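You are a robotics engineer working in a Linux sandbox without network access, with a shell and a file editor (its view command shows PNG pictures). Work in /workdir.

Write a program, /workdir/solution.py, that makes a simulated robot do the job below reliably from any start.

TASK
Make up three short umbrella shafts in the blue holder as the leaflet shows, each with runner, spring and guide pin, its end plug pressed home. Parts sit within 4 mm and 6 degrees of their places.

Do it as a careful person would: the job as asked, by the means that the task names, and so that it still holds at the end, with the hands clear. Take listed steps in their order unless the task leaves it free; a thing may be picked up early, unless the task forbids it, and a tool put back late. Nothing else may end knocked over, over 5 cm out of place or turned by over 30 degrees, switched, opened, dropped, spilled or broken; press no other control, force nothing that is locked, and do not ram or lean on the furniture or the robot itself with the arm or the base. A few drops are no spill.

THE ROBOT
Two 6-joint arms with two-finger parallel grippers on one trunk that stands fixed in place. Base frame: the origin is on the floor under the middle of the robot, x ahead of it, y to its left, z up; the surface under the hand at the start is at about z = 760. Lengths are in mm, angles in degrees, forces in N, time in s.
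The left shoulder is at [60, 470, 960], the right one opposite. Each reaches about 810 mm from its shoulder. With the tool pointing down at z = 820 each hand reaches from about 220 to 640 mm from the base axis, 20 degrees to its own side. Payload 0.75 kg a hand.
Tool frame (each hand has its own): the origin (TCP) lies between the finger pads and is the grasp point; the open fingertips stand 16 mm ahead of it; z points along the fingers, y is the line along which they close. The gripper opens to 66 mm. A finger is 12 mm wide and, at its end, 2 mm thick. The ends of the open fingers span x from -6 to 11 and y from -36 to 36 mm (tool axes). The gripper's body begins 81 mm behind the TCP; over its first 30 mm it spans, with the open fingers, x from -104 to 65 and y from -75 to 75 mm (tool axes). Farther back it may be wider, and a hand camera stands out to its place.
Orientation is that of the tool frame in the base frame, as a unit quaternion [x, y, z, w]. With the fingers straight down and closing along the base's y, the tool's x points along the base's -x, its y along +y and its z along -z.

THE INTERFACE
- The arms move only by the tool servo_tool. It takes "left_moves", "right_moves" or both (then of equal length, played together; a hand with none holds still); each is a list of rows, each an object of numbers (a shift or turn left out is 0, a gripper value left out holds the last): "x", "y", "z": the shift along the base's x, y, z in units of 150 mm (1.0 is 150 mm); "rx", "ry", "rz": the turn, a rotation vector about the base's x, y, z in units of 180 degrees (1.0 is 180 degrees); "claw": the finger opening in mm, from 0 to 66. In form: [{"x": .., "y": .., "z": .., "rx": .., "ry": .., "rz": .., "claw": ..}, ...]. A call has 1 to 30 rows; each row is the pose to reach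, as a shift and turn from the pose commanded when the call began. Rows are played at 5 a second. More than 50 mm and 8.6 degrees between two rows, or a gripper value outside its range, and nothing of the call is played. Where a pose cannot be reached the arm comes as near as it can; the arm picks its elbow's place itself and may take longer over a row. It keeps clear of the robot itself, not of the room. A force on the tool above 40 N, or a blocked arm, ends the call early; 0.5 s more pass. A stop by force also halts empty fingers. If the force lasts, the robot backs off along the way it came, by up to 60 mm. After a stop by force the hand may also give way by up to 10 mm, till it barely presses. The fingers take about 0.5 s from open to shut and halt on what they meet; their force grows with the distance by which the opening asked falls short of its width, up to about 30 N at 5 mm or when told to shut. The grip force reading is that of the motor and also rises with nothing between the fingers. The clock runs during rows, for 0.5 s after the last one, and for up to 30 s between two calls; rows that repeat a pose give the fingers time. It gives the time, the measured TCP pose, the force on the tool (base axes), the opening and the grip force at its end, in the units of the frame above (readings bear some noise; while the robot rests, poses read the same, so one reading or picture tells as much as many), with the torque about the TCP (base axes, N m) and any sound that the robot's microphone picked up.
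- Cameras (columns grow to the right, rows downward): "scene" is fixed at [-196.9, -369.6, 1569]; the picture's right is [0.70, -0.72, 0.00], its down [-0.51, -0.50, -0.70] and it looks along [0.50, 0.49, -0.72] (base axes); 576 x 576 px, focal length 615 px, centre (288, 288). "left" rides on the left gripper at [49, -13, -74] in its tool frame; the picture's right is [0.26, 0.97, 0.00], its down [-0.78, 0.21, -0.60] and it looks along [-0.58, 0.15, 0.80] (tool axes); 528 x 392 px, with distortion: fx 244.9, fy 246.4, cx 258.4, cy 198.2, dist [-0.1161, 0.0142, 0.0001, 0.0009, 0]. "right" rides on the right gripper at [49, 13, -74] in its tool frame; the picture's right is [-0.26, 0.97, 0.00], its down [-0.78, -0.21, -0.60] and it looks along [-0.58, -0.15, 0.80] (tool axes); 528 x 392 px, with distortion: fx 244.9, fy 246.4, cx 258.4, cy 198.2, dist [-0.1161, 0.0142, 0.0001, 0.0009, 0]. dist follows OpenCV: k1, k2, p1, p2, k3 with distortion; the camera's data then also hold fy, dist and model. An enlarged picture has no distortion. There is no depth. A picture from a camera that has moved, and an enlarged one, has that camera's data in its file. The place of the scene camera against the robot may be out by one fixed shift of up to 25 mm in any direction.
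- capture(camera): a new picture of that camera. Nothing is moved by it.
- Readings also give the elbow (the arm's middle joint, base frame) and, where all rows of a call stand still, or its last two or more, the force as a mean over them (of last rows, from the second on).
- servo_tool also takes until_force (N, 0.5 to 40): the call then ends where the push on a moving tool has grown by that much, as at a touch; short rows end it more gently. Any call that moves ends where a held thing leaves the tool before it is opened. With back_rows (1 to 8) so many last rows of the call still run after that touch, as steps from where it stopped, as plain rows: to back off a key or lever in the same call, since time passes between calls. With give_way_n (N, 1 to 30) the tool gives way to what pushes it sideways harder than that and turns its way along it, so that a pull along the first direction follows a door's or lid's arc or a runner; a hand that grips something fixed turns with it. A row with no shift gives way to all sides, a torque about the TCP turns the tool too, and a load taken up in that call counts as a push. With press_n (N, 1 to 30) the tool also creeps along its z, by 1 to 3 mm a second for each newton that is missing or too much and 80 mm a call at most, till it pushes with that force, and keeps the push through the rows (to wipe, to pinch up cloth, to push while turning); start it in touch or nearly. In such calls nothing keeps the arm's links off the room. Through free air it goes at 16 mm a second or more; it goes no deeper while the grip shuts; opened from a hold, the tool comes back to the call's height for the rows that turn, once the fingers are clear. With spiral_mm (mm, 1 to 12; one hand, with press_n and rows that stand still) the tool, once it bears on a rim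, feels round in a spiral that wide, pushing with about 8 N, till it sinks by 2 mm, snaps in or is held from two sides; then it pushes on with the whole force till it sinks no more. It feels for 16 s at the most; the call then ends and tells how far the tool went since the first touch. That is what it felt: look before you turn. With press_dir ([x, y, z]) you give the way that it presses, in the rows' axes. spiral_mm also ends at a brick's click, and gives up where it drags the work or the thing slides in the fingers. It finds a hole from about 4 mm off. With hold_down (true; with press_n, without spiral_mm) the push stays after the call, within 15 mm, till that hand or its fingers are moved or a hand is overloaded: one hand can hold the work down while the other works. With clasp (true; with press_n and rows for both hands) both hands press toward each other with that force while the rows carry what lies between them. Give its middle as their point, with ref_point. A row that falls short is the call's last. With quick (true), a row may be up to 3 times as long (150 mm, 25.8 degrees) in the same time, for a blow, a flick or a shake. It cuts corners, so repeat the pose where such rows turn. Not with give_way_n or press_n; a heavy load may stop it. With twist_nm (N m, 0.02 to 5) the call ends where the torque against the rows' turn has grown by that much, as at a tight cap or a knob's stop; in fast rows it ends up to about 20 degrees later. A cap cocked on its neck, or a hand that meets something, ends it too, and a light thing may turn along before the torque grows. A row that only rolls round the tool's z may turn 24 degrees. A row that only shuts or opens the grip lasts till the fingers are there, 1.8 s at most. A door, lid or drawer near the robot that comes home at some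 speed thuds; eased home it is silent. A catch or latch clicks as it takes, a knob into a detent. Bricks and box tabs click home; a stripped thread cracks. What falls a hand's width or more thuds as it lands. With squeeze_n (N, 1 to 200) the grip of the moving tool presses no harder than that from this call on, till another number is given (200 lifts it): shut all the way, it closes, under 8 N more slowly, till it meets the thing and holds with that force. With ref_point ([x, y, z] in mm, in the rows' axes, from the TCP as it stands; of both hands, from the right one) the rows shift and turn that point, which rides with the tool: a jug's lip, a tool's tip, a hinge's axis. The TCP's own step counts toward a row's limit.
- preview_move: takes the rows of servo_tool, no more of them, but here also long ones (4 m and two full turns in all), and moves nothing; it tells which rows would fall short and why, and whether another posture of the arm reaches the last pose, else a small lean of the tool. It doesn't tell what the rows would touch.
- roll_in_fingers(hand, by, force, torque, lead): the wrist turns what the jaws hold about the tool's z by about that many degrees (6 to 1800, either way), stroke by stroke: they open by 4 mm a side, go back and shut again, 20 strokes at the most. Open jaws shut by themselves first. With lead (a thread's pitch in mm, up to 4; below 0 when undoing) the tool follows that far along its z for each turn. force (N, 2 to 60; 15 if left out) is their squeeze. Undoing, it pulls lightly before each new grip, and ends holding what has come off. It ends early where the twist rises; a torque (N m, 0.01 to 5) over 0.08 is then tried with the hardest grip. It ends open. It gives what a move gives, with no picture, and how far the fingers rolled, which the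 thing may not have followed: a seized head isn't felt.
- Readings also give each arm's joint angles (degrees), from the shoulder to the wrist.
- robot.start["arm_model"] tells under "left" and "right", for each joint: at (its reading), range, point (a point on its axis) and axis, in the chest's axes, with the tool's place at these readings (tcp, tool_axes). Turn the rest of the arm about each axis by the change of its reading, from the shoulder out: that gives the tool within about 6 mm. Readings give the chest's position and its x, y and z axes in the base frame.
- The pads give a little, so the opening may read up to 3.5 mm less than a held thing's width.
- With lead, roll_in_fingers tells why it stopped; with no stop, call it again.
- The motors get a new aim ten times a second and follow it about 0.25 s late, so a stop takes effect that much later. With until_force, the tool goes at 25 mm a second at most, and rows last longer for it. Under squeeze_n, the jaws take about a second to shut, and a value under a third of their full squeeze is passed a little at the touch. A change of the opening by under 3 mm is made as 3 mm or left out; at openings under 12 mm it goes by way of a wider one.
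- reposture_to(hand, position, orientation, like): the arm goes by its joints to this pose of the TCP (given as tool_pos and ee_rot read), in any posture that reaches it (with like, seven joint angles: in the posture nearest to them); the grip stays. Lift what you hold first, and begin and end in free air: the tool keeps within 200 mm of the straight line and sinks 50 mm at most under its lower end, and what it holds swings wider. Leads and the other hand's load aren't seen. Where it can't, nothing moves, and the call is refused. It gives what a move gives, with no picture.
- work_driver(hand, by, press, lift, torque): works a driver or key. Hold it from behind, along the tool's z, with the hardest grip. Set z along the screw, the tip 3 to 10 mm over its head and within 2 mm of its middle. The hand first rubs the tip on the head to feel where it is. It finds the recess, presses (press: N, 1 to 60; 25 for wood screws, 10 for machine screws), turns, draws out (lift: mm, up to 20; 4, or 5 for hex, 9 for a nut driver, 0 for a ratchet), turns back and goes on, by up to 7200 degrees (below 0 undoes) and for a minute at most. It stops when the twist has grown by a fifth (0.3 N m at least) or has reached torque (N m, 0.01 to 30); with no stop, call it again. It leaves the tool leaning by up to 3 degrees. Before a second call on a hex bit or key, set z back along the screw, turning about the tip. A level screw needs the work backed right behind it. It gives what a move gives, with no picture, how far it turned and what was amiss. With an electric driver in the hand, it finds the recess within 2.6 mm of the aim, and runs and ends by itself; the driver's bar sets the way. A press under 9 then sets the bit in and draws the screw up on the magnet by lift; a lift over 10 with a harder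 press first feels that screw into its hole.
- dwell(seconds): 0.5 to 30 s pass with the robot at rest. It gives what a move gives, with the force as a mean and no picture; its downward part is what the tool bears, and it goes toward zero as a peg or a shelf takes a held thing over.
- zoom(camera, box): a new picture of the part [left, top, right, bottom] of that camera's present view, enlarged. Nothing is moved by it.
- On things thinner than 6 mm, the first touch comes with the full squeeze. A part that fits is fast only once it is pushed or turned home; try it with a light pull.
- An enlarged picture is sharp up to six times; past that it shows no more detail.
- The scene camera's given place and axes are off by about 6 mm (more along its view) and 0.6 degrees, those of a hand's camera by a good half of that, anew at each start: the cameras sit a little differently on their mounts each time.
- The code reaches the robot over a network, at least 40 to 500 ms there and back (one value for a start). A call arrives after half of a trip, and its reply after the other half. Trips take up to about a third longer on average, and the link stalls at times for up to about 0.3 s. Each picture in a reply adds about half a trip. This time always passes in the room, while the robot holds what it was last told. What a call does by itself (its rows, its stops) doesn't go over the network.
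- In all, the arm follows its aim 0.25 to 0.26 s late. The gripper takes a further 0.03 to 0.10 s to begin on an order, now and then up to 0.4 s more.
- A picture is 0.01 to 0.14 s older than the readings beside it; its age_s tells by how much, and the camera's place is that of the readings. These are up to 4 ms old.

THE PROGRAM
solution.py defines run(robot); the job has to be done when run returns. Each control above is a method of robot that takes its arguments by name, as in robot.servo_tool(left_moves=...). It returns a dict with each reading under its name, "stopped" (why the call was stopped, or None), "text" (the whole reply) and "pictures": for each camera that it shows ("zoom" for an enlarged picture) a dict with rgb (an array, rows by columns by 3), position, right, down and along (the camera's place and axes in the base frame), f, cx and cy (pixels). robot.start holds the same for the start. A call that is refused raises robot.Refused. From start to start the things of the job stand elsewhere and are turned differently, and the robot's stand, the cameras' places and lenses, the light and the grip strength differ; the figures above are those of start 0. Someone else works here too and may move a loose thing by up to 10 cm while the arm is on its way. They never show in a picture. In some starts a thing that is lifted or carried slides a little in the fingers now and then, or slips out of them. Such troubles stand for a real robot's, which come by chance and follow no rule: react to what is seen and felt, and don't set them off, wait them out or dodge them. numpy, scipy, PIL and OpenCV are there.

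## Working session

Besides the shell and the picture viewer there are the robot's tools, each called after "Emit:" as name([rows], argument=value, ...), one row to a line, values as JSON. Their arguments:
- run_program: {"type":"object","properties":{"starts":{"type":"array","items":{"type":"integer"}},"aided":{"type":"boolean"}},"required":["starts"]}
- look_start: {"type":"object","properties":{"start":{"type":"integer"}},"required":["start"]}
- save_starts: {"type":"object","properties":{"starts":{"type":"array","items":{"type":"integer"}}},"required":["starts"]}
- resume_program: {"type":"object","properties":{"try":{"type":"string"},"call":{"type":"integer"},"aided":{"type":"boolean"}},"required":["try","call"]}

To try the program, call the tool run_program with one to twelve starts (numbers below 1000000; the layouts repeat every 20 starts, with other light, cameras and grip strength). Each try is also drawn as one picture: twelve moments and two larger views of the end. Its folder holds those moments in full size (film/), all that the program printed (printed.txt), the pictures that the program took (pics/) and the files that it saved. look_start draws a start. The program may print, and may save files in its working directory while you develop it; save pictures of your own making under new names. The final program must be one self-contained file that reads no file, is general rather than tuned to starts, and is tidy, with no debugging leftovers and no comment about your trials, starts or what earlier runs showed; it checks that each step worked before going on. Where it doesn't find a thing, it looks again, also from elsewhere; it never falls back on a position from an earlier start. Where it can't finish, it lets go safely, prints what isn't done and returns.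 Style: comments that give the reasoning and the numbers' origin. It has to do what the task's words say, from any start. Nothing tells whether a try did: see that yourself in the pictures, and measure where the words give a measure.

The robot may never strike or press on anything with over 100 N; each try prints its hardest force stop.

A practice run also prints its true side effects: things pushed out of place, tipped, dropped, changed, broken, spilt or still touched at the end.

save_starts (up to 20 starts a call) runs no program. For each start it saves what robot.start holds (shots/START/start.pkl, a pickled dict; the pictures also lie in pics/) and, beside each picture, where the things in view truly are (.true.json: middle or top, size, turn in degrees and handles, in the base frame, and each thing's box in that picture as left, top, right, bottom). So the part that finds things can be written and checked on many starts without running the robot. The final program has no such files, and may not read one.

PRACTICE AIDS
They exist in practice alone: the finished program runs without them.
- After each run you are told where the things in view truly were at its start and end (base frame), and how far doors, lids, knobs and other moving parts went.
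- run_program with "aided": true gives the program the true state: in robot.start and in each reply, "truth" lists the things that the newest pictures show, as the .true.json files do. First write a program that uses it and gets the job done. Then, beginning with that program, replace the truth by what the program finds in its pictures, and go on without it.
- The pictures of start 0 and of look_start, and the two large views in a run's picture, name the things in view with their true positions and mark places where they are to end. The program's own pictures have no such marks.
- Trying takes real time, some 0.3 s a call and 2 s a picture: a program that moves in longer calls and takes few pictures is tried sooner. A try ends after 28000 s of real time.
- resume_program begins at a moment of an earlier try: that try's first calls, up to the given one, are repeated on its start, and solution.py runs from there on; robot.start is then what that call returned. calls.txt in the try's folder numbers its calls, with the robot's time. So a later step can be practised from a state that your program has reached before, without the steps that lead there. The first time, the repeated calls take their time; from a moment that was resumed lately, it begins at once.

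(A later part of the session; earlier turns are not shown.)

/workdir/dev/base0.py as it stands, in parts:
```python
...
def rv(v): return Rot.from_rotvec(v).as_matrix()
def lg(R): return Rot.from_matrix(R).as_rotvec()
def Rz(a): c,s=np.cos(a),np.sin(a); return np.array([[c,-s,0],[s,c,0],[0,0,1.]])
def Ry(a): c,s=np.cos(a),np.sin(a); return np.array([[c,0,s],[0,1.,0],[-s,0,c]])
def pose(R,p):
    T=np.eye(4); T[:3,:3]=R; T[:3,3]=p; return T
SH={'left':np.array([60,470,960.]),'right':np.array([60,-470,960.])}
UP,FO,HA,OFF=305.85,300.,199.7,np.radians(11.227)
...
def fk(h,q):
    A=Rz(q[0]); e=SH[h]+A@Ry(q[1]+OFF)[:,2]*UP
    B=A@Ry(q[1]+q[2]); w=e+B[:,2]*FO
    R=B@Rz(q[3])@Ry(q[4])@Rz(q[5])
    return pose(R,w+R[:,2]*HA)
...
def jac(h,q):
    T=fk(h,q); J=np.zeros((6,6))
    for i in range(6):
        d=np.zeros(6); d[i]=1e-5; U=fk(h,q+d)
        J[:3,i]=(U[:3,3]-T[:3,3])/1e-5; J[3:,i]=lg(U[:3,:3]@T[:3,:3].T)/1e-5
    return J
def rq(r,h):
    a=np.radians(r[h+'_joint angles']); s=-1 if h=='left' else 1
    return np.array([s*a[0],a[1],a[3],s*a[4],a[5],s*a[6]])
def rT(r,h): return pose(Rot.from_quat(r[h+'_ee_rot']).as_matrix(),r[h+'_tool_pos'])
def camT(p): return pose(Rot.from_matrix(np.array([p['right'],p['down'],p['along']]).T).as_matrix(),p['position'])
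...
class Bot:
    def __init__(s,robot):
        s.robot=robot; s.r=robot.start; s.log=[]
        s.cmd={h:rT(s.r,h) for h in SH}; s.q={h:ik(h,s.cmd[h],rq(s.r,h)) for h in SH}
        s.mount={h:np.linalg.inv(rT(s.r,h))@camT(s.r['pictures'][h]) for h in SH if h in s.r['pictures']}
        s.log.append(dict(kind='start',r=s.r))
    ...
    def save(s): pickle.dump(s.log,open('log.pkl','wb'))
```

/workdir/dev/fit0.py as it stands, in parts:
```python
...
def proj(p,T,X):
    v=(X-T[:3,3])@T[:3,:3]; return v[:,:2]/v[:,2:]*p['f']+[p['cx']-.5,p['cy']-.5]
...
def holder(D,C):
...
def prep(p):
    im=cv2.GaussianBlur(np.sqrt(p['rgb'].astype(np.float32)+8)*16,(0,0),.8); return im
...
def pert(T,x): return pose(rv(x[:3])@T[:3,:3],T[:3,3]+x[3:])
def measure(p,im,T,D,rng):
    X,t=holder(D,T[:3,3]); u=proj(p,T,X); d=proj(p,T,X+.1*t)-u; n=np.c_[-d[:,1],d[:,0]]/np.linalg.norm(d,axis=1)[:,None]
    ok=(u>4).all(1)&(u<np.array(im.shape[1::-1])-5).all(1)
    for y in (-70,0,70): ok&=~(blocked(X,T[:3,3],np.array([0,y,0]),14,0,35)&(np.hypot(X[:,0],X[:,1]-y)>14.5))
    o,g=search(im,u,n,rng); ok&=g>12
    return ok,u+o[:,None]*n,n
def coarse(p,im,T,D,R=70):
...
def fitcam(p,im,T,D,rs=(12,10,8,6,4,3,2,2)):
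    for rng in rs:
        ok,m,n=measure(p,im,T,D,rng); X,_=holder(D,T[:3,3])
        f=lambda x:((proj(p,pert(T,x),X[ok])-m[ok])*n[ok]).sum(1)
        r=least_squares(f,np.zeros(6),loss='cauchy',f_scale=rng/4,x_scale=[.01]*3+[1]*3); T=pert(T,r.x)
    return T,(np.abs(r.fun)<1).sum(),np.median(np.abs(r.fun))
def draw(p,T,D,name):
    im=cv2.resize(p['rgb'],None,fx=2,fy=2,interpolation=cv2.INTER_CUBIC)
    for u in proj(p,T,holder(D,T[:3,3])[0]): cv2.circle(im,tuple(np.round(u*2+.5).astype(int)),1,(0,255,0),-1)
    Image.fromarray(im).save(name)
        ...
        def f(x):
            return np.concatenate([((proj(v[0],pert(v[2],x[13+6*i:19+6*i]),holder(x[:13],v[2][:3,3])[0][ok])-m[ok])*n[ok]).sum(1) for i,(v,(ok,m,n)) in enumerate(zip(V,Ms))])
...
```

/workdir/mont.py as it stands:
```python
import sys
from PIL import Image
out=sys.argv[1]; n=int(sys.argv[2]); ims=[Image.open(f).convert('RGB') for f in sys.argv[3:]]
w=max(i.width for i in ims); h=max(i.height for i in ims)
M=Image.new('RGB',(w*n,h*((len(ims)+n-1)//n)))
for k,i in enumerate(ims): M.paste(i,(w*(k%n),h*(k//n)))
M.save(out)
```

View /tmp/a.png

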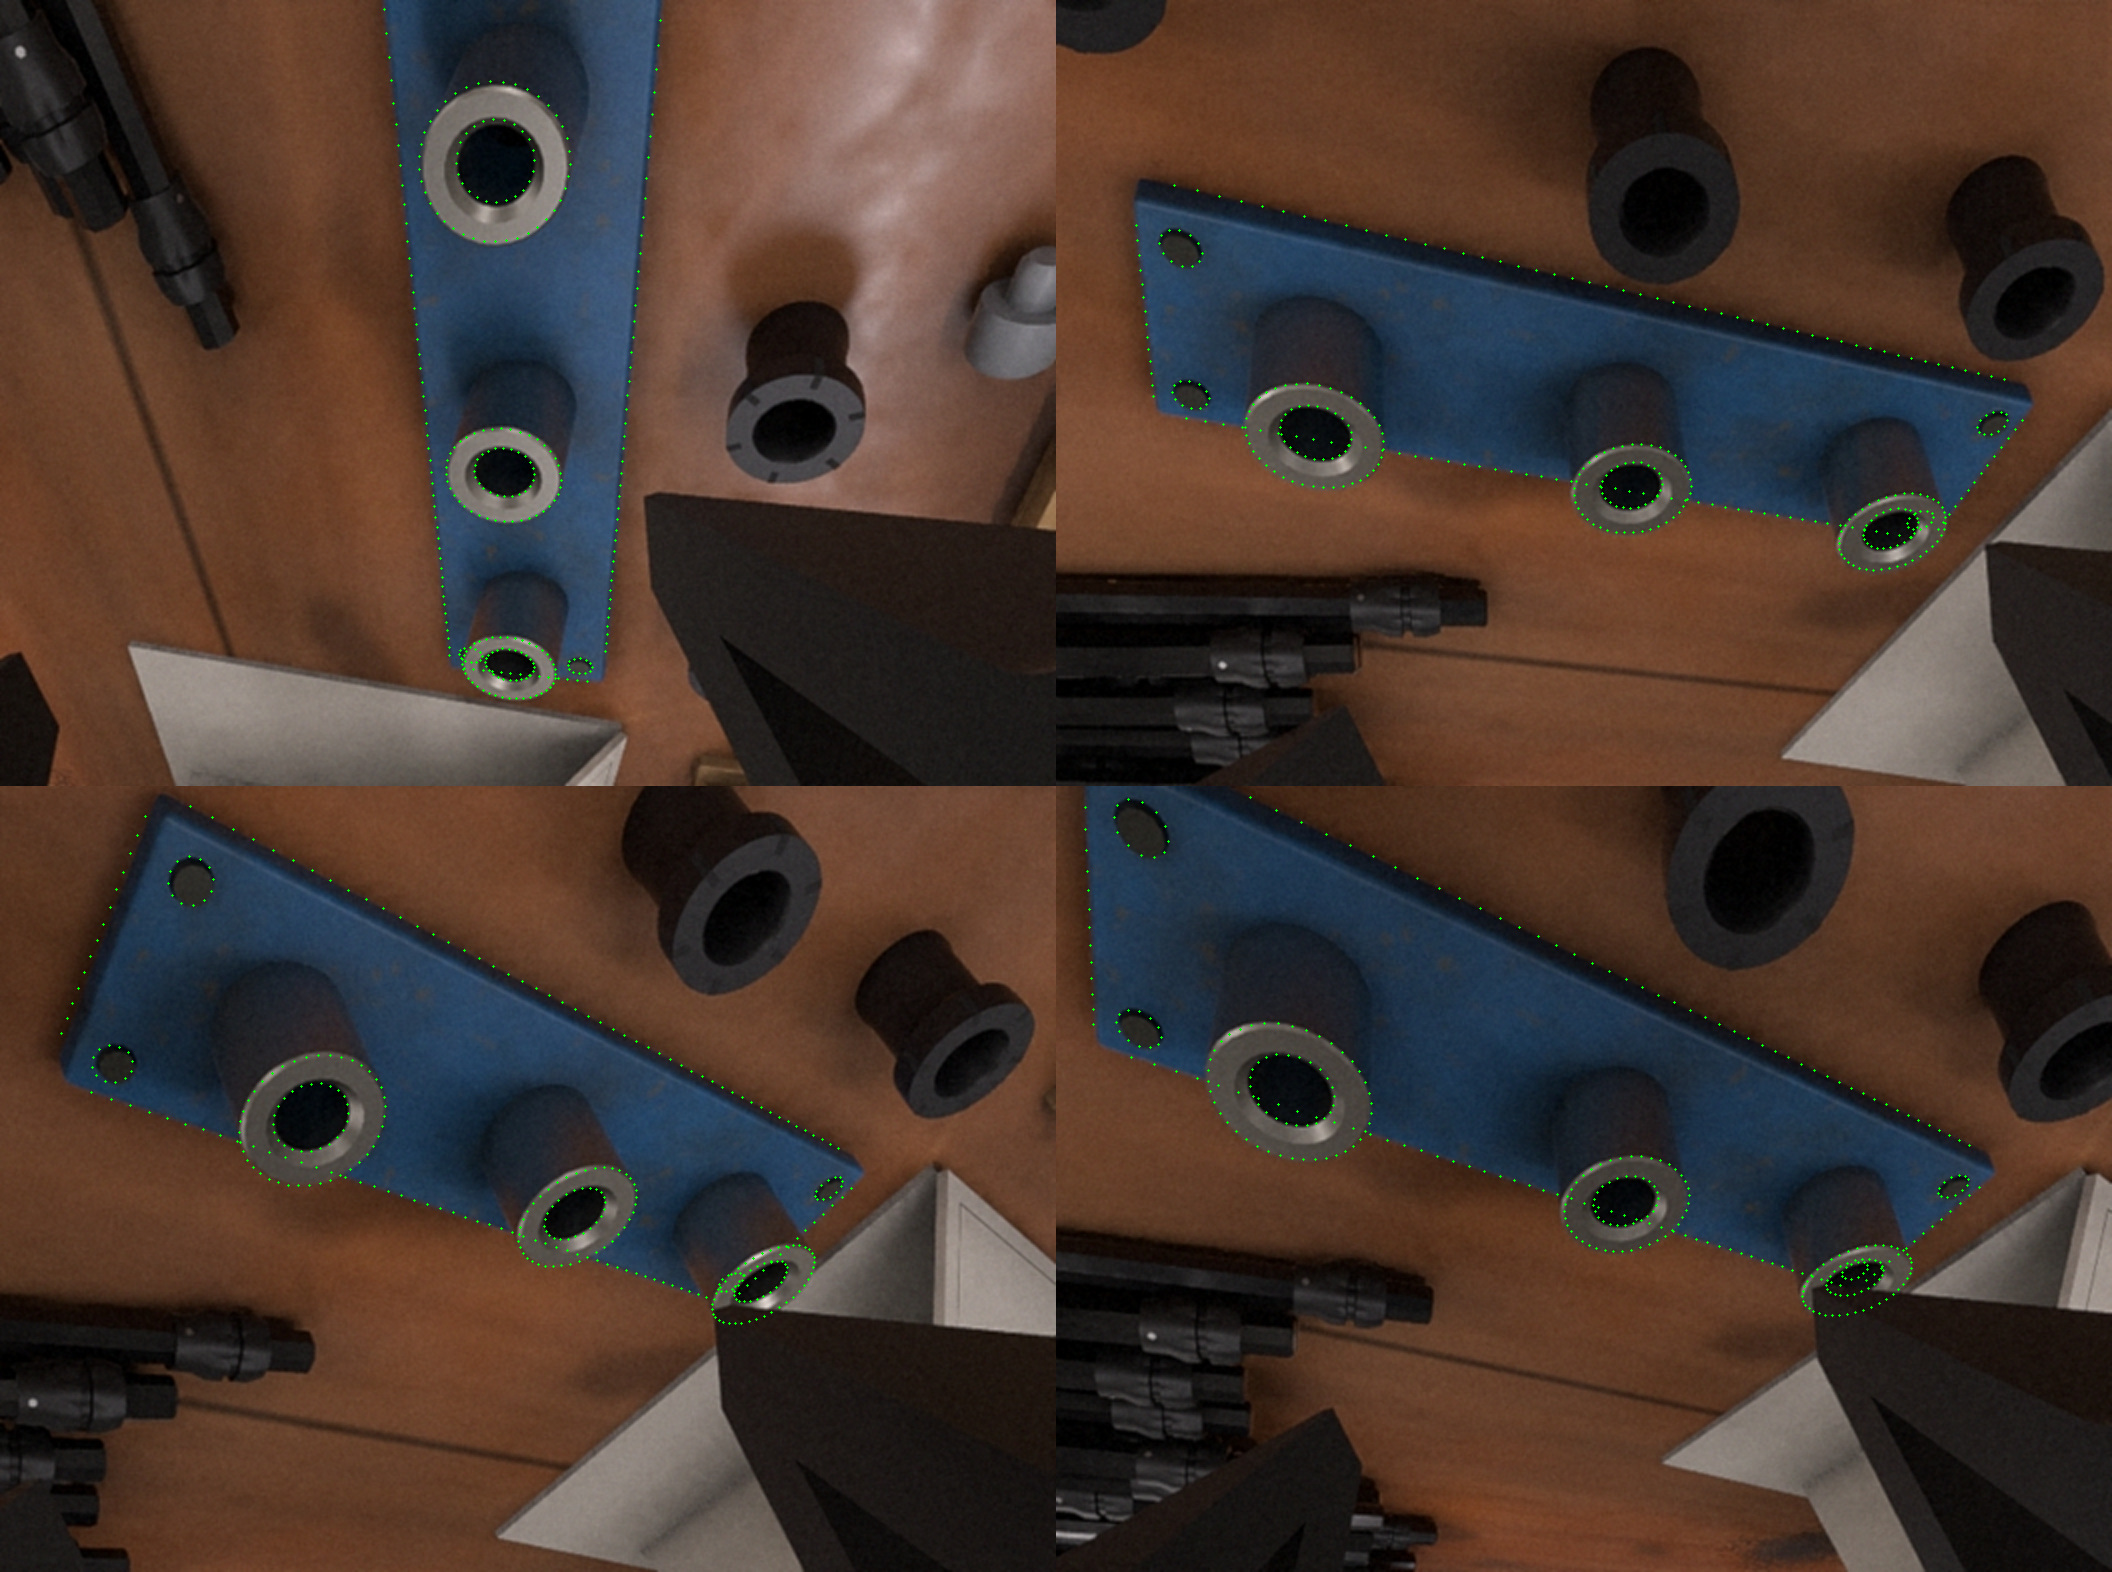

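```bash
cd /workdir/dev; cat > fit1.py <<'E'
from fit0 import *
L=pickle.load(open('../runs/004_start0/log.pkl','rb'))
Hp=pose(np.eye(3),[412,30,760]); D=np.array([14,36,7.2,34,18,96,4,9,25,104,8,25,104.]); V=[]
for e in L:
    if e['kind']=='pic' and e['tag']=='cal' and e['c']!='scene':
        p=e['p']; im=prep(p); T0=np.linalg.inv(Hp)@camT(p)
        T1=pose(rv(np.radians([3,0,-2] if e['c']=='right' else [-1.4,2.7,2]))@T0[:3,:3],T0[:3,3]+([-7,0,0] if e['c']=='right' else [0,4,3]))
        try: T,n,md=fitcam(p,im,coarse(p,im,T1,D,30),D)
        except Exception as x: continue
        if n>100: V.append([p,im,T,e])
def nj(f,n,eps):
    f0=f(np.zeros(n)); return f0,np.array([(f(np.eye(n)[i]*eps)-f0)/eps for i in range(n)]).T
for it in range(10):
    A=np.zeros((13,13));b=np.zeros(13);rs=[]
    for v in V:
        p,im,T,e=v; v[2],n,md=fitcam(p,im,T,D,(6,3,2)); T=v[2]
        ok,m,n=measure(p,im,T,D,2.5)
        r,J=nj(lambda x:((proj(p,pert(T,x[13:]),holder(D+x[:13],T[:3,3])[0][ok])-m[ok])*n[ok]).sum(1),19,1e-5)
        w=1/(1+(r/.5)**2); H=J.T@(J*w[:,None]); g=J.T@(w*r); K=H[:13,13:]@np.linalg.inv(H[13:,13:])
        A+=H[:13,:13]-K@H[13:,:13]; b+=g[:13]-K@g[13:]; rs.append(np.median(np.abs(r)))
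    D=D-1.5*np.linalg.solve(A,b); print(D,np.median(rs))
print(np.array(rs))
for i in range(4): draw(V[i*5][0],V[i*5][2],D,f'/tmp/f{i}.png')
pickle.dump([(e['c'],e['r'],camT(p),Hp@T,r) for (p,im,T,e),r in zip(V,rs)],open('/tmp/cal0.pkl','wb'))
E
time python3 fit1.py
```

```text
[ 13.91  36.27   7.19  34.81  18.03  96.59   3.87   9.46  25.36 104.6    8.5   24.66 104.03] 0.36068114265799656
[ 13.91  36.64   7.17  35.22  18.    96.87   3.9    9.59  25.77 104.98   8.43  24.52 104.2 ] 0.2574337050318768
[ 13.91  36.71   7.17  35.31  17.99  96.99   3.93   9.51  25.89 105.05   8.38  24.51 104.33] 0.2417880892753535
[ 13.91  36.71   7.17  35.31  18.    97.03   3.93   9.44  25.92 105.08   8.33  24.54 104.43] 0.23943825811147093
[ 13.91  36.66   7.17  35.26  18.    97.04   3.93   9.38  25.92 105.09   8.27  24.58 104.49] 0.23550455644726653
[ 13.91  36.61   7.18  35.22  18.    97.05   3.93   9.32  25.93 105.09   8.21  24.62 104.54] 0.2399793341755951
[ 13.91  36.56   7.18  35.16  18.    97.05   3.93   9.26  25.93 105.1    8.15  24.67 104.59] 0.23588152974844245
[ 13.91  36.49   7.18  35.08  18.    97.05   3.93   9.18  25.93 105.1    8.06  24.73 104.65] 0.2319978326559006
[ 13.92  36.39   7.18  34.98  18.    97.05   3.93   9.07  25.93 105.1    7.95  24.81 104.72] 0.21860119700430242
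[ 13.92  36.22   7.18  34.82  18.    97.06   3.93   8.89  25.94 105.1    7.77  24.94 104.82] 0.2173008434474537
[0.54 0.22 0.29 0.24 0.21 0.21 0.21 0.28 0.39 0.17 0.19 0.23 0.19 0.18 0.3  0.18 0.4  0.44 0.23 0.27 0.18 0.33 0.23 0.21 0.2  0.33 0.12 0.26 0.28 0.15 0.18 0.2  0.27 0.21 0.14 0.33 0.17 0.23 0.18
 0.2  0.21 0.2  0.24 0.4 ]
real	0m18.741s
user	0m18.263s
sys	0m0.660s
```

```bash
cd /workdir/dev; sed -i 's/D=np.array(\[14,36,7.2,34,18,96,4,9,25,104,8,25,104.\])/D=np.array([13.92,35.4,7.18,34.0,18,97,3.93,8.3,25.9,105,7,25.9,105.])/' fit1.py; python3 fit1.py; cat > a3.py <<'E'
from fit0 import *
C=pickle.load(open('/tmp/cal0.pkl','rb'))
for h,r,T0,T,md in C:
    if md>.25: continue
    Tt=rT(r,h); M=np.linalg.inv(Tt)@T0; U=T@np.linalg.inv(M); E=np.linalg.inv(Tt)@U
    print(h[0],np.degrees(rq(r,h)),'base',U[:3,3]-Tt[:3,3],np.degrees(lg(U[:3,:3]@Tt[:3,:3].T)),'tool',E[:3,3],np.degrees(lg(E[:3,:3])))
E
python3 a3.py; python3 ../mont.py /tmp/a.png 2 /tmp/f[0-1].png
```

```text
[ 13.91  34.78   7.18  33.38  18.02  97.03   3.96   7.56  25.97 105.13   6.33  25.7  104.96] 0.2349039092659853
[ 13.91  34.84   7.17  33.44  18.01  97.03   3.93   7.58  25.95 105.08   6.42  25.74 104.93] 0.17486071214081164
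[ 13.91  34.83   7.17  33.43  18.01  97.03   3.94   7.56  25.95 105.1    6.39  25.74 104.94] 0.17255814000964598
[ 13.91  34.83   7.17  33.43  18.01  97.03   3.94   7.56  25.95 105.1    6.39  25.74 104.94] 0.17139842361211854
[ 13.91  34.83   7.17  33.42  18.01  97.04   3.94   7.55  25.95 105.1    6.39  25.74 104.94] 0.17323407903312882
[ 13.91  34.82   7.17  33.42  18.01  97.04   3.94   7.55  25.94 105.09   6.39  25.75 104.94] 0.1765740066766754
[ 13.91  34.82   7.17  33.42  18.01  97.04   3.93   7.54  25.94 105.1    6.39  25.75 104.94] 0.17423320934176817
[ 13.91  34.82   7.17  33.42  18.01  97.04   3.93   7.54  25.94 105.09   6.39  25.75 104.94] 0.17413198947907413
[ 13.91  34.83   7.17  33.42  18.01  97.04   3.93   7.55  25.96 105.1    6.39  25.74 104.94] 0.17396093159913084
[ 13.91  34.83   7.17  33.42  18.01  97.04   3.94   7.55  25.95 105.1    6.39  25.74 104.94] 0.17750956490636066
[0.27 0.21 0.21 0.23 0.18 0.21 0.18 0.13 0.43 0.18 0.17 0.24 0.18 0.16 0.16 0.18 0.25 0.21 0.19 0.18 0.18 0.25 0.17 0.16 0.15 0.24 0.14 0.26 0.16 0.13 0.13 0.13 0.27 0.14 0.18 0.17 0.16 0.16 0.09
 0.11 0.14 0.15 0.17 0.26]
r [ 50.9  22.7  85.5  -3.8  49.1 -47.5] base [-6.13  0.89  7.79] [ 2.84 -0.4  -1.69] tool [-3.81  3.08 -8.66] [ 1.34 -2.05  2.25]
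r [ 46.5  22.8  86.5   7.8  46.5 -12.6] base [-5.25  1.14  9.43] [ 2.2  -0.18 -2.16] tool [-2.05  5.33 -9.23] [-0.12 -1.99  2.36]
r [ 50.6  27.1  85.2   8.3  42.9 -61.1] base [-3.84 -0.62  7.92] [ 2.77 -0.44 -2.19] tool [-3.2   1.35 -8.11] [ 1.98 -1.82  2.33]
r [55.2 18.2 96.8  2.7 36.  -6.2] base [-5.94  1.29  9.06] [ 2.49  0.29 -2.13] tool [-2.76  5.7  -8.89] [-0.27 -1.98  2.61]
r [ 58.8  10.5 121.8 -45.7   9.7   3.4] base [-9.99 -0.36  6.53] [ 2.82  1.39 -1.31] tool [-4.97  5.33 -9.46] [ 0.05 -1.77  2.91]
r [ 44.9  24.3  79.   12.   60.4 -33.2] base [-4.77  0.92  8.59] [ 2.25 -0.56 -2.14] tool [-2.46  5.01 -8.14] [ 0.62 -2.36  2.  ]
r [55.4 31.1 79.1 -5.1 47.7 68.2] base [-6.56  5.69  9.05] [ 2.49  0.82 -1.71] tool [ 5.48  7.33 -8.58] [-1.84  0.56  2.47]
r [ 41.5  35.   78.5  22.3  45.7 -41.3] base [-2.41 -1.5   8.05] [ 2.02 -0.51 -2.64] tool [-1.71  2.25 -8.05] [ 1.   -2.23  2.31]
r [ 65.9  23.3  87.6 -22.2  49.3  43.6] base [-10.28   4.84   6.86] [ 2.53  1.27 -1.33] tool [ 1.93  9.3  -9.26] [-1.89 -0.25  2.48]
r [ 53.1  39.3  63.3   5.9  63.2 -40.4] base [-4.88  1.94  8.19] [ 2.46 -0.2  -1.94] tool [-4.1   4.16 -7.78] [ 0.77 -2.29  2.01]
r [ 41.8  28.9  95.5  40.4  28.8 -64.9] base [-0.52 -4.62  7.06] [ 1.46 -0.54 -3.25] tool [-0.58 -0.88 -8.38] [ 2.1  -1.47  2.53]
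r [ 56.3  11.5 119.   39.4   0.8  10.2] base [-2.55 -3.31  8.86] [ 1.72  0.38 -3.06] tool [-2.3   3.24 -8.96] [ 0.01 -1.92  2.96]
r [ 51.4  36.6  57.8   0.2  80.2 -11. ] base [-6.37  3.96  7.7 ] [ 2.3  -0.24 -1.53] tool [-1.26  7.37 -7.73] [-0.71 -2.13  1.63]
r [ 63.5  29.3  88.  -19.6  43.6 -23.2] base [-8.08  2.48  7.13] [ 2.88  0.77 -1.52] tool [-4.94  4.35 -8.89] [ 0.   -2.12  2.58]
r [ 46.5  15.1 103.2  14.3  34.9 -10.1] base [-4.67  0.2   9.12] [ 2.12 -0.29 -2.52] tool [-1.33  4.88 -8.91] [-0.01 -2.11  2.54]
r [ 46.6  28.   72.8   9.1  60.6 -31.8] base [-5.63  0.95  8.28] [ 2.5  -0.59 -1.96] tool [-2.43  5.41 -8.12] [ 0.63 -2.5   1.94]
r [49.1 31.9 65.1  8.7 68.9  6.8] base [-5.74  3.61  9.32] [ 2.14 -0.03 -1.89] tool [ 0.08  8.05 -8.26] [-1.19 -1.75  1.92]
r [ 45.5  33.7  77.3   8.2  50.5 -33.1] base [-4.37  0.76  8.19] [ 2.25 -0.54 -2.24] tool [-2.37  3.94 -8.1 ] [ 0.69 -2.18  2.26]
r [ 50.9  25.5  94.7   8.1  31.2 -66. ] base [-3.22 -1.18  8.59] [ 2.61 -0.3  -2.37] tool [-2.87 -0.07 -8.79] [ 2.02 -1.33  2.58]
r [ 57.1  34.8  62.3   1.   73.7 -23.3] base [-5.93  3.28  8.31] [ 2.47  0.11 -1.64] tool [-3.51  6.01 -8.16] [-0.26 -2.33  1.82]
r [54.9 47.1 42.3  0.2 89.  -5.8] base [-6.45  4.53  7.2 ] [ 2.28  0.   -1.38] tool [-1.01  7.85 -7.17] [-1.08 -1.98  1.41]
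r [ 59.2  30.9  85.7 -20.6  38.9  29.9] base [-9.23  3.61  6.92] [ 2.65  0.84 -1.49] tool [ 0.33  8.17 -8.9 ] [-1.48 -0.99  2.61]
r [ 54.9  48.9  52.2   1.   72.1 -27.2] base [-5.73  3.03  7.59] [ 2.47 -0.03 -1.73] tool [-3.04  5.82 -7.52] [-0.12 -2.38  1.85]
l [-59.1  29.4  87.3   9.8  42.6 -27.9] base [1.71 5.15 0.92] [-1.04  3.46  2.92] tool [ 1.25  5.1  -1.65] [ 1.6   2.04 -3.86]
l [-52.6  37.   64.5   3.6  69.8 -18.1] base [-0.43  3.07  1.82] [-1.3   3.37  2.26] tool [ 1.8   2.27 -2.12] [ 2.6   2.02 -2.7 ]
l [-56.   38.1  55.1  -0.3  87.1  23.2] base [-1.82  3.38  3.26] [-0.83  3.2   1.79] tool [ 3.67 -1.17 -3.24] [ 3.31 -0.23 -1.78]
l [-61.2  38.1  74.3  22.   50.9 -54.9] base [ 1.79  6.   -0.48] [-1.28  3.35  2.89] tool [0.31 6.26 0.37] [ 0.8   2.8  -3.57]
l [-53.4  28.4  66.5  -4.6  69.3 -23.5] base [0.15 3.19 3.35] [-1.46  3.5   1.68] tool [ 0.59  2.18 -4.04] [ 2.49  1.95 -2.68]
l [-61.4  47.4  48.   23.5  76.2  15.8] base [-1.23  5.54 -1.7 ] [-0.88  3.22  2.39] tool [ 5.68 -1.02  1.32] [ 3.29  0.67 -2.38]
l [-59.6  48.2  51.3  20.7  71.7 -50.4] base [ 0.24  4.95 -0.75] [-1.5   3.3   2.33] tool [1.28 4.75 0.94] [ 1.36  3.14 -2.61]
l [-57.7  28.5  93.1  28.5  33.2 -20.5] base [ 2.32  7.45 -1.1 ] [-0.96  3.03  3.46] tool [5.39 5.75 0.14] [ 1.18  1.88 -4.14]
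l [-59.3  50.9  30.   14.9  95.6 -47.4] base [0.05 3.92 0.22] [-1.48  3.31  1.4 ] tool [0.62 3.88 0.12] [ 1.7   3.19 -1.45]
l [-59.3  58.4  16.5  15.6 102.5 -38.1] base [0.13 3.56 0.57] [-1.44  3.29  1.16] tool [ 0.87  3.5  -0.15] [ 2.13  2.9  -1.13]
l [-59.8  19.2  87.3  11.4  57.  -72.9] base [1.72 4.41 1.36] [-1.38  3.6   2.5 ] tool [-2.73  3.81 -1.53] [ 0.06  3.13 -3.36]
l [-64.4  44.8  43.9  17.2  93.2 -84. ] base [1.   4.47 0.53] [-1.45  3.37  1.78] tool [-2.51  3.84  0.45] [-0.31  3.77 -1.53]
l [-61.   59.2  14.4  16.6 111.2 -75.9] base [1.79 3.35 1.02] [-1.54  3.18  1.09] tool [-2.96  2.58  0.07] [ 0.11  3.63 -0.65]
l [-73.2  38.9  65.4  32.8  73.  -89.2] base [ 1.9   6.86 -1.19] [-1.11  3.47  2.57] tool [-1.67  6.57  2.48] [-0.76  3.6  -2.52]
l [ -75.9   21.5   94.7   38.2   50.9 -132.5] base [ 4.68  8.59 -0.07] [-1.    3.25  3.01] tool [-8.57  4.59  1.11] [-2.29  1.6  -3.58]
```

View /tmp/a.png

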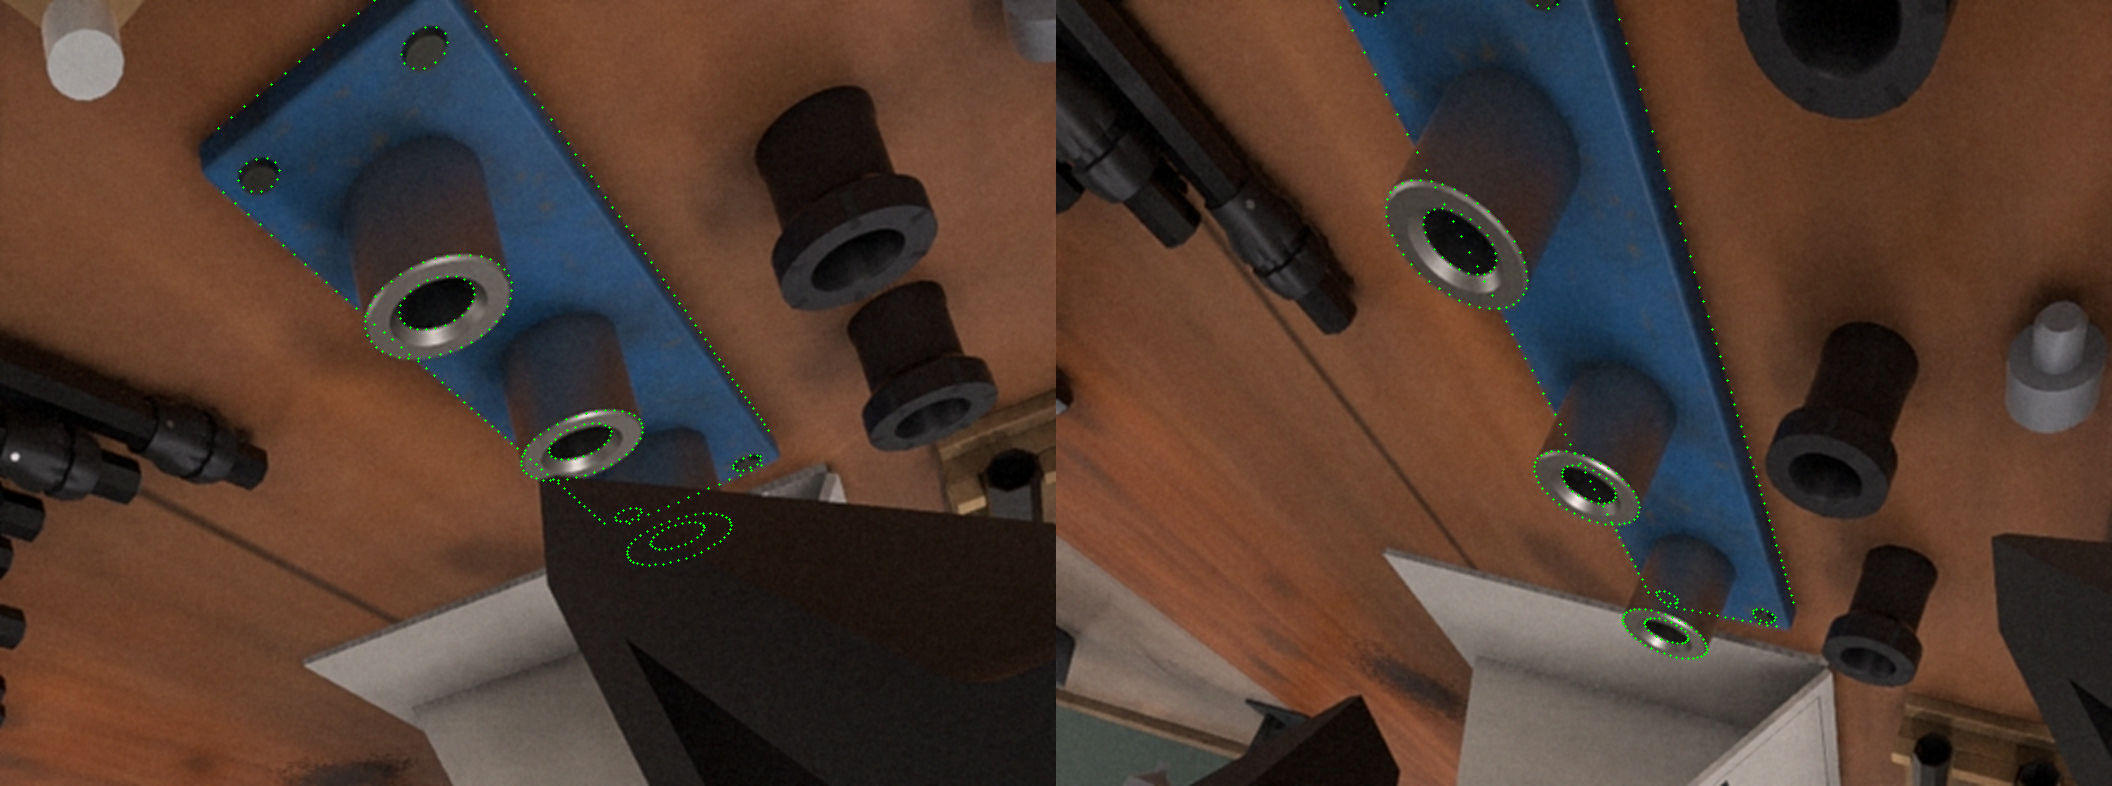

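```bash
cd /workdir/dev; cat > a4.py <<'E'
from fit0 import *
C=pickle.load(open('/tmp/cal0.pkl','rb'))
L=pickle.load(open('../runs/004_start0/log.pkl','rb'))
sg={};prev={}
for e in L:
    if e['kind']=='move':
        q=rq(e['r'],e['h']); sg[e['r']['t']]=np.sign(q-prev.get(e['h'],q)); prev[e['h']]=q
def grav(h,q):
    A=Rz(q[0]); S=SH[h]; e=S+A@Ry(q[1]+OFF)[:,2]*UP
    B=A@Ry(q[1]+q[2]); w=e+B[:,2]*FO; B2=B@Rz(q[3]); R=B2@Ry(q[4])@Rz(q[5])
    ms=[(.8,(S+e)/2),(.75,e*.4+w*.6),(.8,w+R@[-8,0,90])]
    g=np.array([0,0,-9.81e-3])
    t=lambda o,a,k:sum(np.cross(p-o,m*g)@a for m,p in ms[k:])
    return np.array([0,t(S,A[:,1],0),t(e,A[:,1],1),t(w,B[:,2],2),t(w,B2[:,1],2),t(w,R[:,2],2)])
for h in SH:
    D=[c for c in C if c[0]==h and c[4]<.25]
    Ms=[np.linalg.inv(rT(c[1],h))@c[2] for c in D]
    M=pose(Rot.from_matrix([m[:3,:3] for m in Ms]).mean().as_matrix(),np.mean([m[:3,3] for m in Ms],0))
    print(h,M[:3,3],np.std([m[:3,3] for m in Ms],0),np.round(M[:3,:3].T,4).tolist())
    print('fk-read',np.std([fk(h,rq(c[1],h))[:3,3]-rT(c[1],h)[:3,3] for c in D],0),np.mean([fk(h,rq(c[1],h))[:3,3]-rT(c[1],h)[:3,3] for c in D],0))
    for name,use in [('off',[0]),('off+grav',[0,1]),('off+back',[0,2]),('all',[0,1,2])]:
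        def f(x,raw=False):
            out=[]
            for _,r,T0,T,md in D:
                q=rq(r,h); dq=x[:6].copy()
                if 1 in use: dq+=x[6:12]*grav(h,q)
                if 2 in use: dq+=x[12:18]*sg[r['t']]
                P=fk(h,q+np.radians(dq))@np.linalg.inv(fk(h,q))@T0@pose(rv(np.radians(x[18:21])),x[21:24])
                G=pose(np.eye(3),[412,30,760])@pose(Rz(np.radians(x[24])),x[25:28])@pose(np.eye(3),[-412,-30,-759.2])@T
                E=P@np.linalg.inv(G); c=np.array([412,30,780,1.])
                out.append(np.r_[(E@c-c)[:3],np.degrees(lg(E[:3,:3]))])
            if raw: return np.array(out)
            return np.r_[(np.array(out)/([.2]*3+[.08]*3)).ravel(),x/np.r_[[3]*6,[1]*6,[.5]*6,[.5]*3,[3]*3,2,10,10,.5]]
        s=least_squares(f,np.zeros(28)); x=s.x
        print(name,f(x,True).std(0),'\n   off',x[:6],'grav',x[6:12],'back',x[12:18],'\n   mount',x[18:24],'holder',x[24:])
    print(np.sqrt(np.diag(np.linalg.inv(s.jac.T@s.jac))))
E
python3 a4.py
```

```text
left [ 47.62 -13.06 -73.49] [0.13 0.16 0.19] [[0.2556, 0.9668, -0.0005], [-0.7757, 0.2048, -0.597], [-0.577, 0.1529, 0.8023]]
fk-read [0.36 0.32 0.37] [0.04 0.09 0.03]
off [0.15 0.2  0.33 0.07 0.12 0.03] 
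   off [ 0.42 -0.18 -0.02 -3.    0.8  -0.83] grav [-0.  0. -0. -0.  0. -0.] back [-0. -0.  0.  0. -0. -0.] 
   mount [ 0.6  -0.05 -0.11 -1.7   2.15 -0.95] holder [-0.39 -6.18 -5.98 -0.24]
off+grav [0.16 0.18 0.32 0.06 0.11 0.03] 
   off [ 0.3   0.31 -0.72 -3.05  0.8  -0.8 ] grav [ 0.   -0.04  0.14 -0.15 -0.21 -0.27] back [ 0.  0.  0. -0.  0. -0.] 
   mount [ 0.6  -0.03 -0.11 -1.92  2.51 -1.53] holder [-0.53 -7.13 -7.51 -0.42]
off+back [0.14 0.19 0.33 0.07 0.12 0.03] 
   off [ 0.43 -0.24  0.03 -3.    0.81 -0.81] grav [-0.  0.  0. -0. -0. -0.] back [-0.    0.01  0.   -0.02  0.    0.  ] 
   mount [ 0.6  -0.06 -0.11 -1.63  1.96 -0.75] holder [-0.41 -6.15 -5.72 -0.27]
all [0.14 0.17 0.3  0.06 0.11 0.04] 
   off [ 0.36  0.46 -0.91 -3.07  0.82 -0.79] grav [-0.   -0.06  0.18 -0.23 -0.25 -0.29] back [-0.01  0.02  0.   -0.02 -0.01  0.01] 
   mount [ 0.61 -0.02 -0.1  -1.92  2.45 -1.55] holder [-0.47 -6.65 -7.16 -0.37]
[0.85 0.19 0.27 0.04 0.04 0.49 1.   0.01 0.06 0.14 0.14 0.87 0.01 0.01 0.01 0.01 0.02 0.02 0.03 0.29 0.39 0.44 0.3  0.38 0.85 6.64 5.14 0.45]
right [ 48.79  12.12 -74.41] [0.17 0.21 0.24] [[-0.2559, 0.9667, 0.0004], [-0.7756, -0.2051, -0.597], [-0.5771, -0.1531, 0.8022]]
fk-read [0.27 0.25 0.42] [-0.05 -0.07 -0.06]
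off [0.16 0.24 0.27 0.08 0.15 0.05] 
   off [ 0.94  0.1  -0.3   1.51 -1.99  1.  ] grav [ 0.  0. -0.  0.  0.  0.] back [-0. -0. -0. -0. -0. -0.] 
   mount [ 0.15 -0.34 -0.18  1.29  1.82 -6.21] holder [ 1.23 -3.9   9.2  -0.9 ]
off+grav [0.2  0.23 0.26 0.09 0.13 0.03] 
   off [ 0.63 -0.   -0.13  1.52 -1.93  0.98] grav [ 0.   -0.   -0.01  0.52 -0.1   0.91] back [ 0.  0.  0.  0. -0. -0.] 
   mount [ 0.11 -0.34 -0.15  1.29  1.51 -5.78] holder [ 0.92 -1.33  7.01 -1.12]
off+back [0.17 0.23 0.27 0.08 0.15 0.04] 
   off [ 0.86  0.09 -0.29  1.51 -1.97  0.99] grav [-0.  0. -0.  0.  0. -0.] back [ 0.    0.    0.01 -0.    0.01  0.04] 
   mount [ 0.14 -0.33 -0.18  1.34  1.84 -6.28] holder [ 1.16 -3.35  8.69 -0.85]
all [0.2  0.22 0.26 0.09 0.13 0.03] 
   off [ 0.47  0.01 -0.03  1.53 -1.93  0.95] grav [ 0.   -0.   -0.04  0.55 -0.05  0.69] back [0.01 0.01 0.01 0.01 0.01 0.02] 
   mount [ 0.1  -0.35 -0.15  1.35  1.44 -5.72] holder [ 0.78 -0.04  6.08 -1.15]
[0.78 0.14 0.19 0.02 0.05 0.49 1.   0.01 0.04 0.14 0.14 0.77 0.   0.01 0.01 0.01 0.01 0.02 0.03 0.29 0.39 0.46 0.26 0.36 0.78 6.88 4.81 0.4 ]
```

```bash
cd /workdir/dev; cat > a5.py <<'E'
from fit0 import *
import json
def projd(p,X):
    T=camT(p); v=(X-T[:3,3])@T[:3,:3]; v=v[...,:2]/np.maximum(v[...,2:],1)
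    return v*p['f']+[p['cx']-.5,p['cy']-.5]
out=[]
for i in range(20):
    d=pickle.load(open(f'../shots/{i}/start.pkl','rb')); p=d['pictures']['scene']
    xs=np.arange(700,150,-2.);ys=np.arange(600,-450,-2.)
    X=np.stack(np.broadcast_arrays(xs[:,None],ys[None],765.),-1); u=projd(p,X).astype(np.float32)
    o=cv2.remap(p['rgb'],u[...,0],u[...,1],cv2.INTER_LINEAR)
    for x in range(200,700,100):
        for y in range(-400,600,100): cv2.circle(o,((600-y)//2,(700-x)//2),2 if (x,y)==(400,0) else 1,(0,255,0),-1)
    cv2.putText(o,str(i),(5,20),0,.7,(255,255,0),2); out.append(o)
    print(i,d['left_ee_rot'],d['right_ee_rot'],[round(d['pictures'][h]['f']) for h in SH],d['pictures']['left']['dist'][:2],d['pictures']['left']['cx'],d['pictures']['left']['cy'],[(np.linalg.inv(rT(d,h))@camT(d['pictures'][h]))[:3,3].round(1).tolist() for h in SH],d['arm_model']['left']['point'][1])
out.append(out[0]*0)
Image.fromarray(np.vstack([np.hstack(out[k:k+3]) for k in range(0,21,3)])).save('/tmp/a.png')
E
python3 a5.py
```

```text
0 [0.003, 1.0, 0.005, -0.005] [-0.002, 1.0, -0.007, -0.005] [245, 245] [-0.12  0.01] 258.4 198.2 [[47.4, -13.0, -73.9], [48.9, 12.0, -74.5]] [60.0, 470.0, 0.0]
1 [0.001, 1.0, 0.006, -0.005] [-0.002, 1.0, -0.007, -0.004] [245, 245] [-0.12  0.01] 258.4 198.2 [[47.6, -12.9, -73.3], [48.6, 12.1, -74.2]] [60.0, 470.0, 0.0]
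2 [0.002, 1.0, 0.006, -0.004] [-0.002, 1.0, -0.005, -0.004] [245, 245] [-0.12  0.01] 258.4 198.2 [[47.6, -12.9, -73.7], [48.9, 12.4, -74.0]] [60.0, 470.0, 0.0]
3 [0.003, 1.0, 0.008, -0.005] [-0.001, 1.0, -0.003, -0.007] [245, 245] [-0.12  0.01] 258.4 198.2 [[47.7, -12.9, -73.4], [49.1, 12.3, -74.1]] [60.0, 470.0, 0.0]
4 [0.001, 1.0, 0.004, -0.006] [-0.003, 1.0, -0.007, -0.005] [245, 245] [-0.12  0.01] 258.4 198.2 [[47.8, -13.3, -73.3], [48.8, 12.1, -74.5]] [60.0, 470.0, 0.0]
5 [0.002, 1.0, 0.006, -0.004] [-0.003, 1.0, -0.004, -0.006] [245, 245] [-0.12  0.01] 258.4 198.2 [[47.4, -13.1, -73.2], [48.9, 12.2, -74.3]] [60.0, 470.0, 0.0]
6 [0.002, 1.0, 0.005, -0.006] [-0.002, 1.0, -0.005, -0.007] [245, 245] [-0.12  0.01] 258.4 198.2 [[47.7, -13.0, -73.4], [48.9, 11.8, -74.3]] [60.0, 470.0, 0.0]
7 [0.002, 1.0, 0.006, -0.006] [-0.002, 1.0, -0.006, -0.005] [245, 245] [-0.12  0.01] 258.4 198.2 [[47.6, -13.0, -73.5], [48.6, 12.3, -74.5]] [60.0, 470.0, 0.0]
8 [0.002, 1.0, 0.007, -0.004] [-0.003, 1.0, -0.006, -0.004] [245, 245] [-0.12  0.01] 258.4 198.2 [[47.6, -12.9, -73.7], [48.6, 11.7, -74.1]] [60.0, 470.0, 0.0]
9 [0.001, 1.0, 0.007, -0.003] [-0.002, 1.0, -0.007, -0.004] [245, 245] [-0.12  0.01] 258.4 198.2 [[47.6, -13.0, -73.4], [48.5, 12.4, -74.4]] [60.0, 470.0, 0.0]
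10 [0.002, 1.0, 0.006, -0.005] [-0.003, 1.0, -0.006, -0.004] [245, 245] [-0.12  0.01] 258.4 198.2 [[47.2, -13.1, -73.3], [48.3, 12.1, -74.6]] [60.0, 470.0, 0.0]
11 [0.002, 1.0, 0.005, -0.005] [-0.002, 1.0, -0.006, -0.005] [245, 245] [-0.12  0.01] 258.4 198.2 [[47.6, -12.8, -73.7], [48.7, 12.1, -74.7]] [60.0, 470.0, 0.0]
12 [0.002, 1.0, 0.008, -0.005] [-0.001, 1.0, -0.005, -0.007] [245, 245] [-0.12  0.01] 258.4 198.2 [[47.6, -12.8, -73.6], [48.9, 11.9, -74.3]] [60.0, 470.0, 0.0]
13 [0.002, 1.0, 0.004, -0.007] [-0.002, 1.0, -0.009, -0.005] [245, 245] [-0.12  0.01] 258.4 198.2 [[47.5, -12.8, -73.4], [48.7, 12.1, -74.2]] [60.0, 470.0, 0.0]
14 [0.001, 1.0, 0.005, -0.006] [-0.003, 1.0, -0.007, -0.005] [245, 245] [-0.12  0.01] 258.4 198.2 [[47.8, -13.0, -73.6], [48.8, 12.0, -74.2]] [60.0, 470.0, 0.0]
15 [0.003, 1.0, 0.008, -0.005] [-0.002, 1.0, -0.006, -0.006] [245, 245] [-0.12  0.01] 258.4 198.2 [[47.7, -12.9, -73.4], [49.0, 12.1, -74.2]] [60.0, 470.0, 0.0]
16 [0.002, 1.0, 0.005, -0.006] [-0.003, 1.0, -0.006, -0.004] [245, 245] [-0.12  0.01] 258.4 198.2 [[47.8, -13.0, -73.5], [48.8, 12.0, -74.5]] [60.0, 470.0, 0.0]
17 [0.003, 1.0, 0.006, -0.005] [-0.002, 1.0, -0.006, -0.006] [245, 245] [-0.12  0.01] 258.4 198.2 [[47.6, -13.1, -73.4], [48.8, 12.1, -74.4]] [60.0, 470.0, 0.0]
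18 [0.002, 1.0, 0.004, -0.007] [-0.002, 1.0, -0.005, -0.004] [245, 245] [-0.12  0.01] 258.4 198.2 [[47.4, -13.1, -73.4], [48.6, 12.4, -74.3]] [60.0, 470.0, 0.0]
19 [0.003, 1.0, 0.007, -0.005] [-0.002, 1.0, -0.006, -0.003] [245, 245] [-0.12  0.01] 258.4 198.2 [[47.5, -13.2, -73.5], [48.6, 12.2, -74.3]] [60.0, 470.0, 0.0]
```

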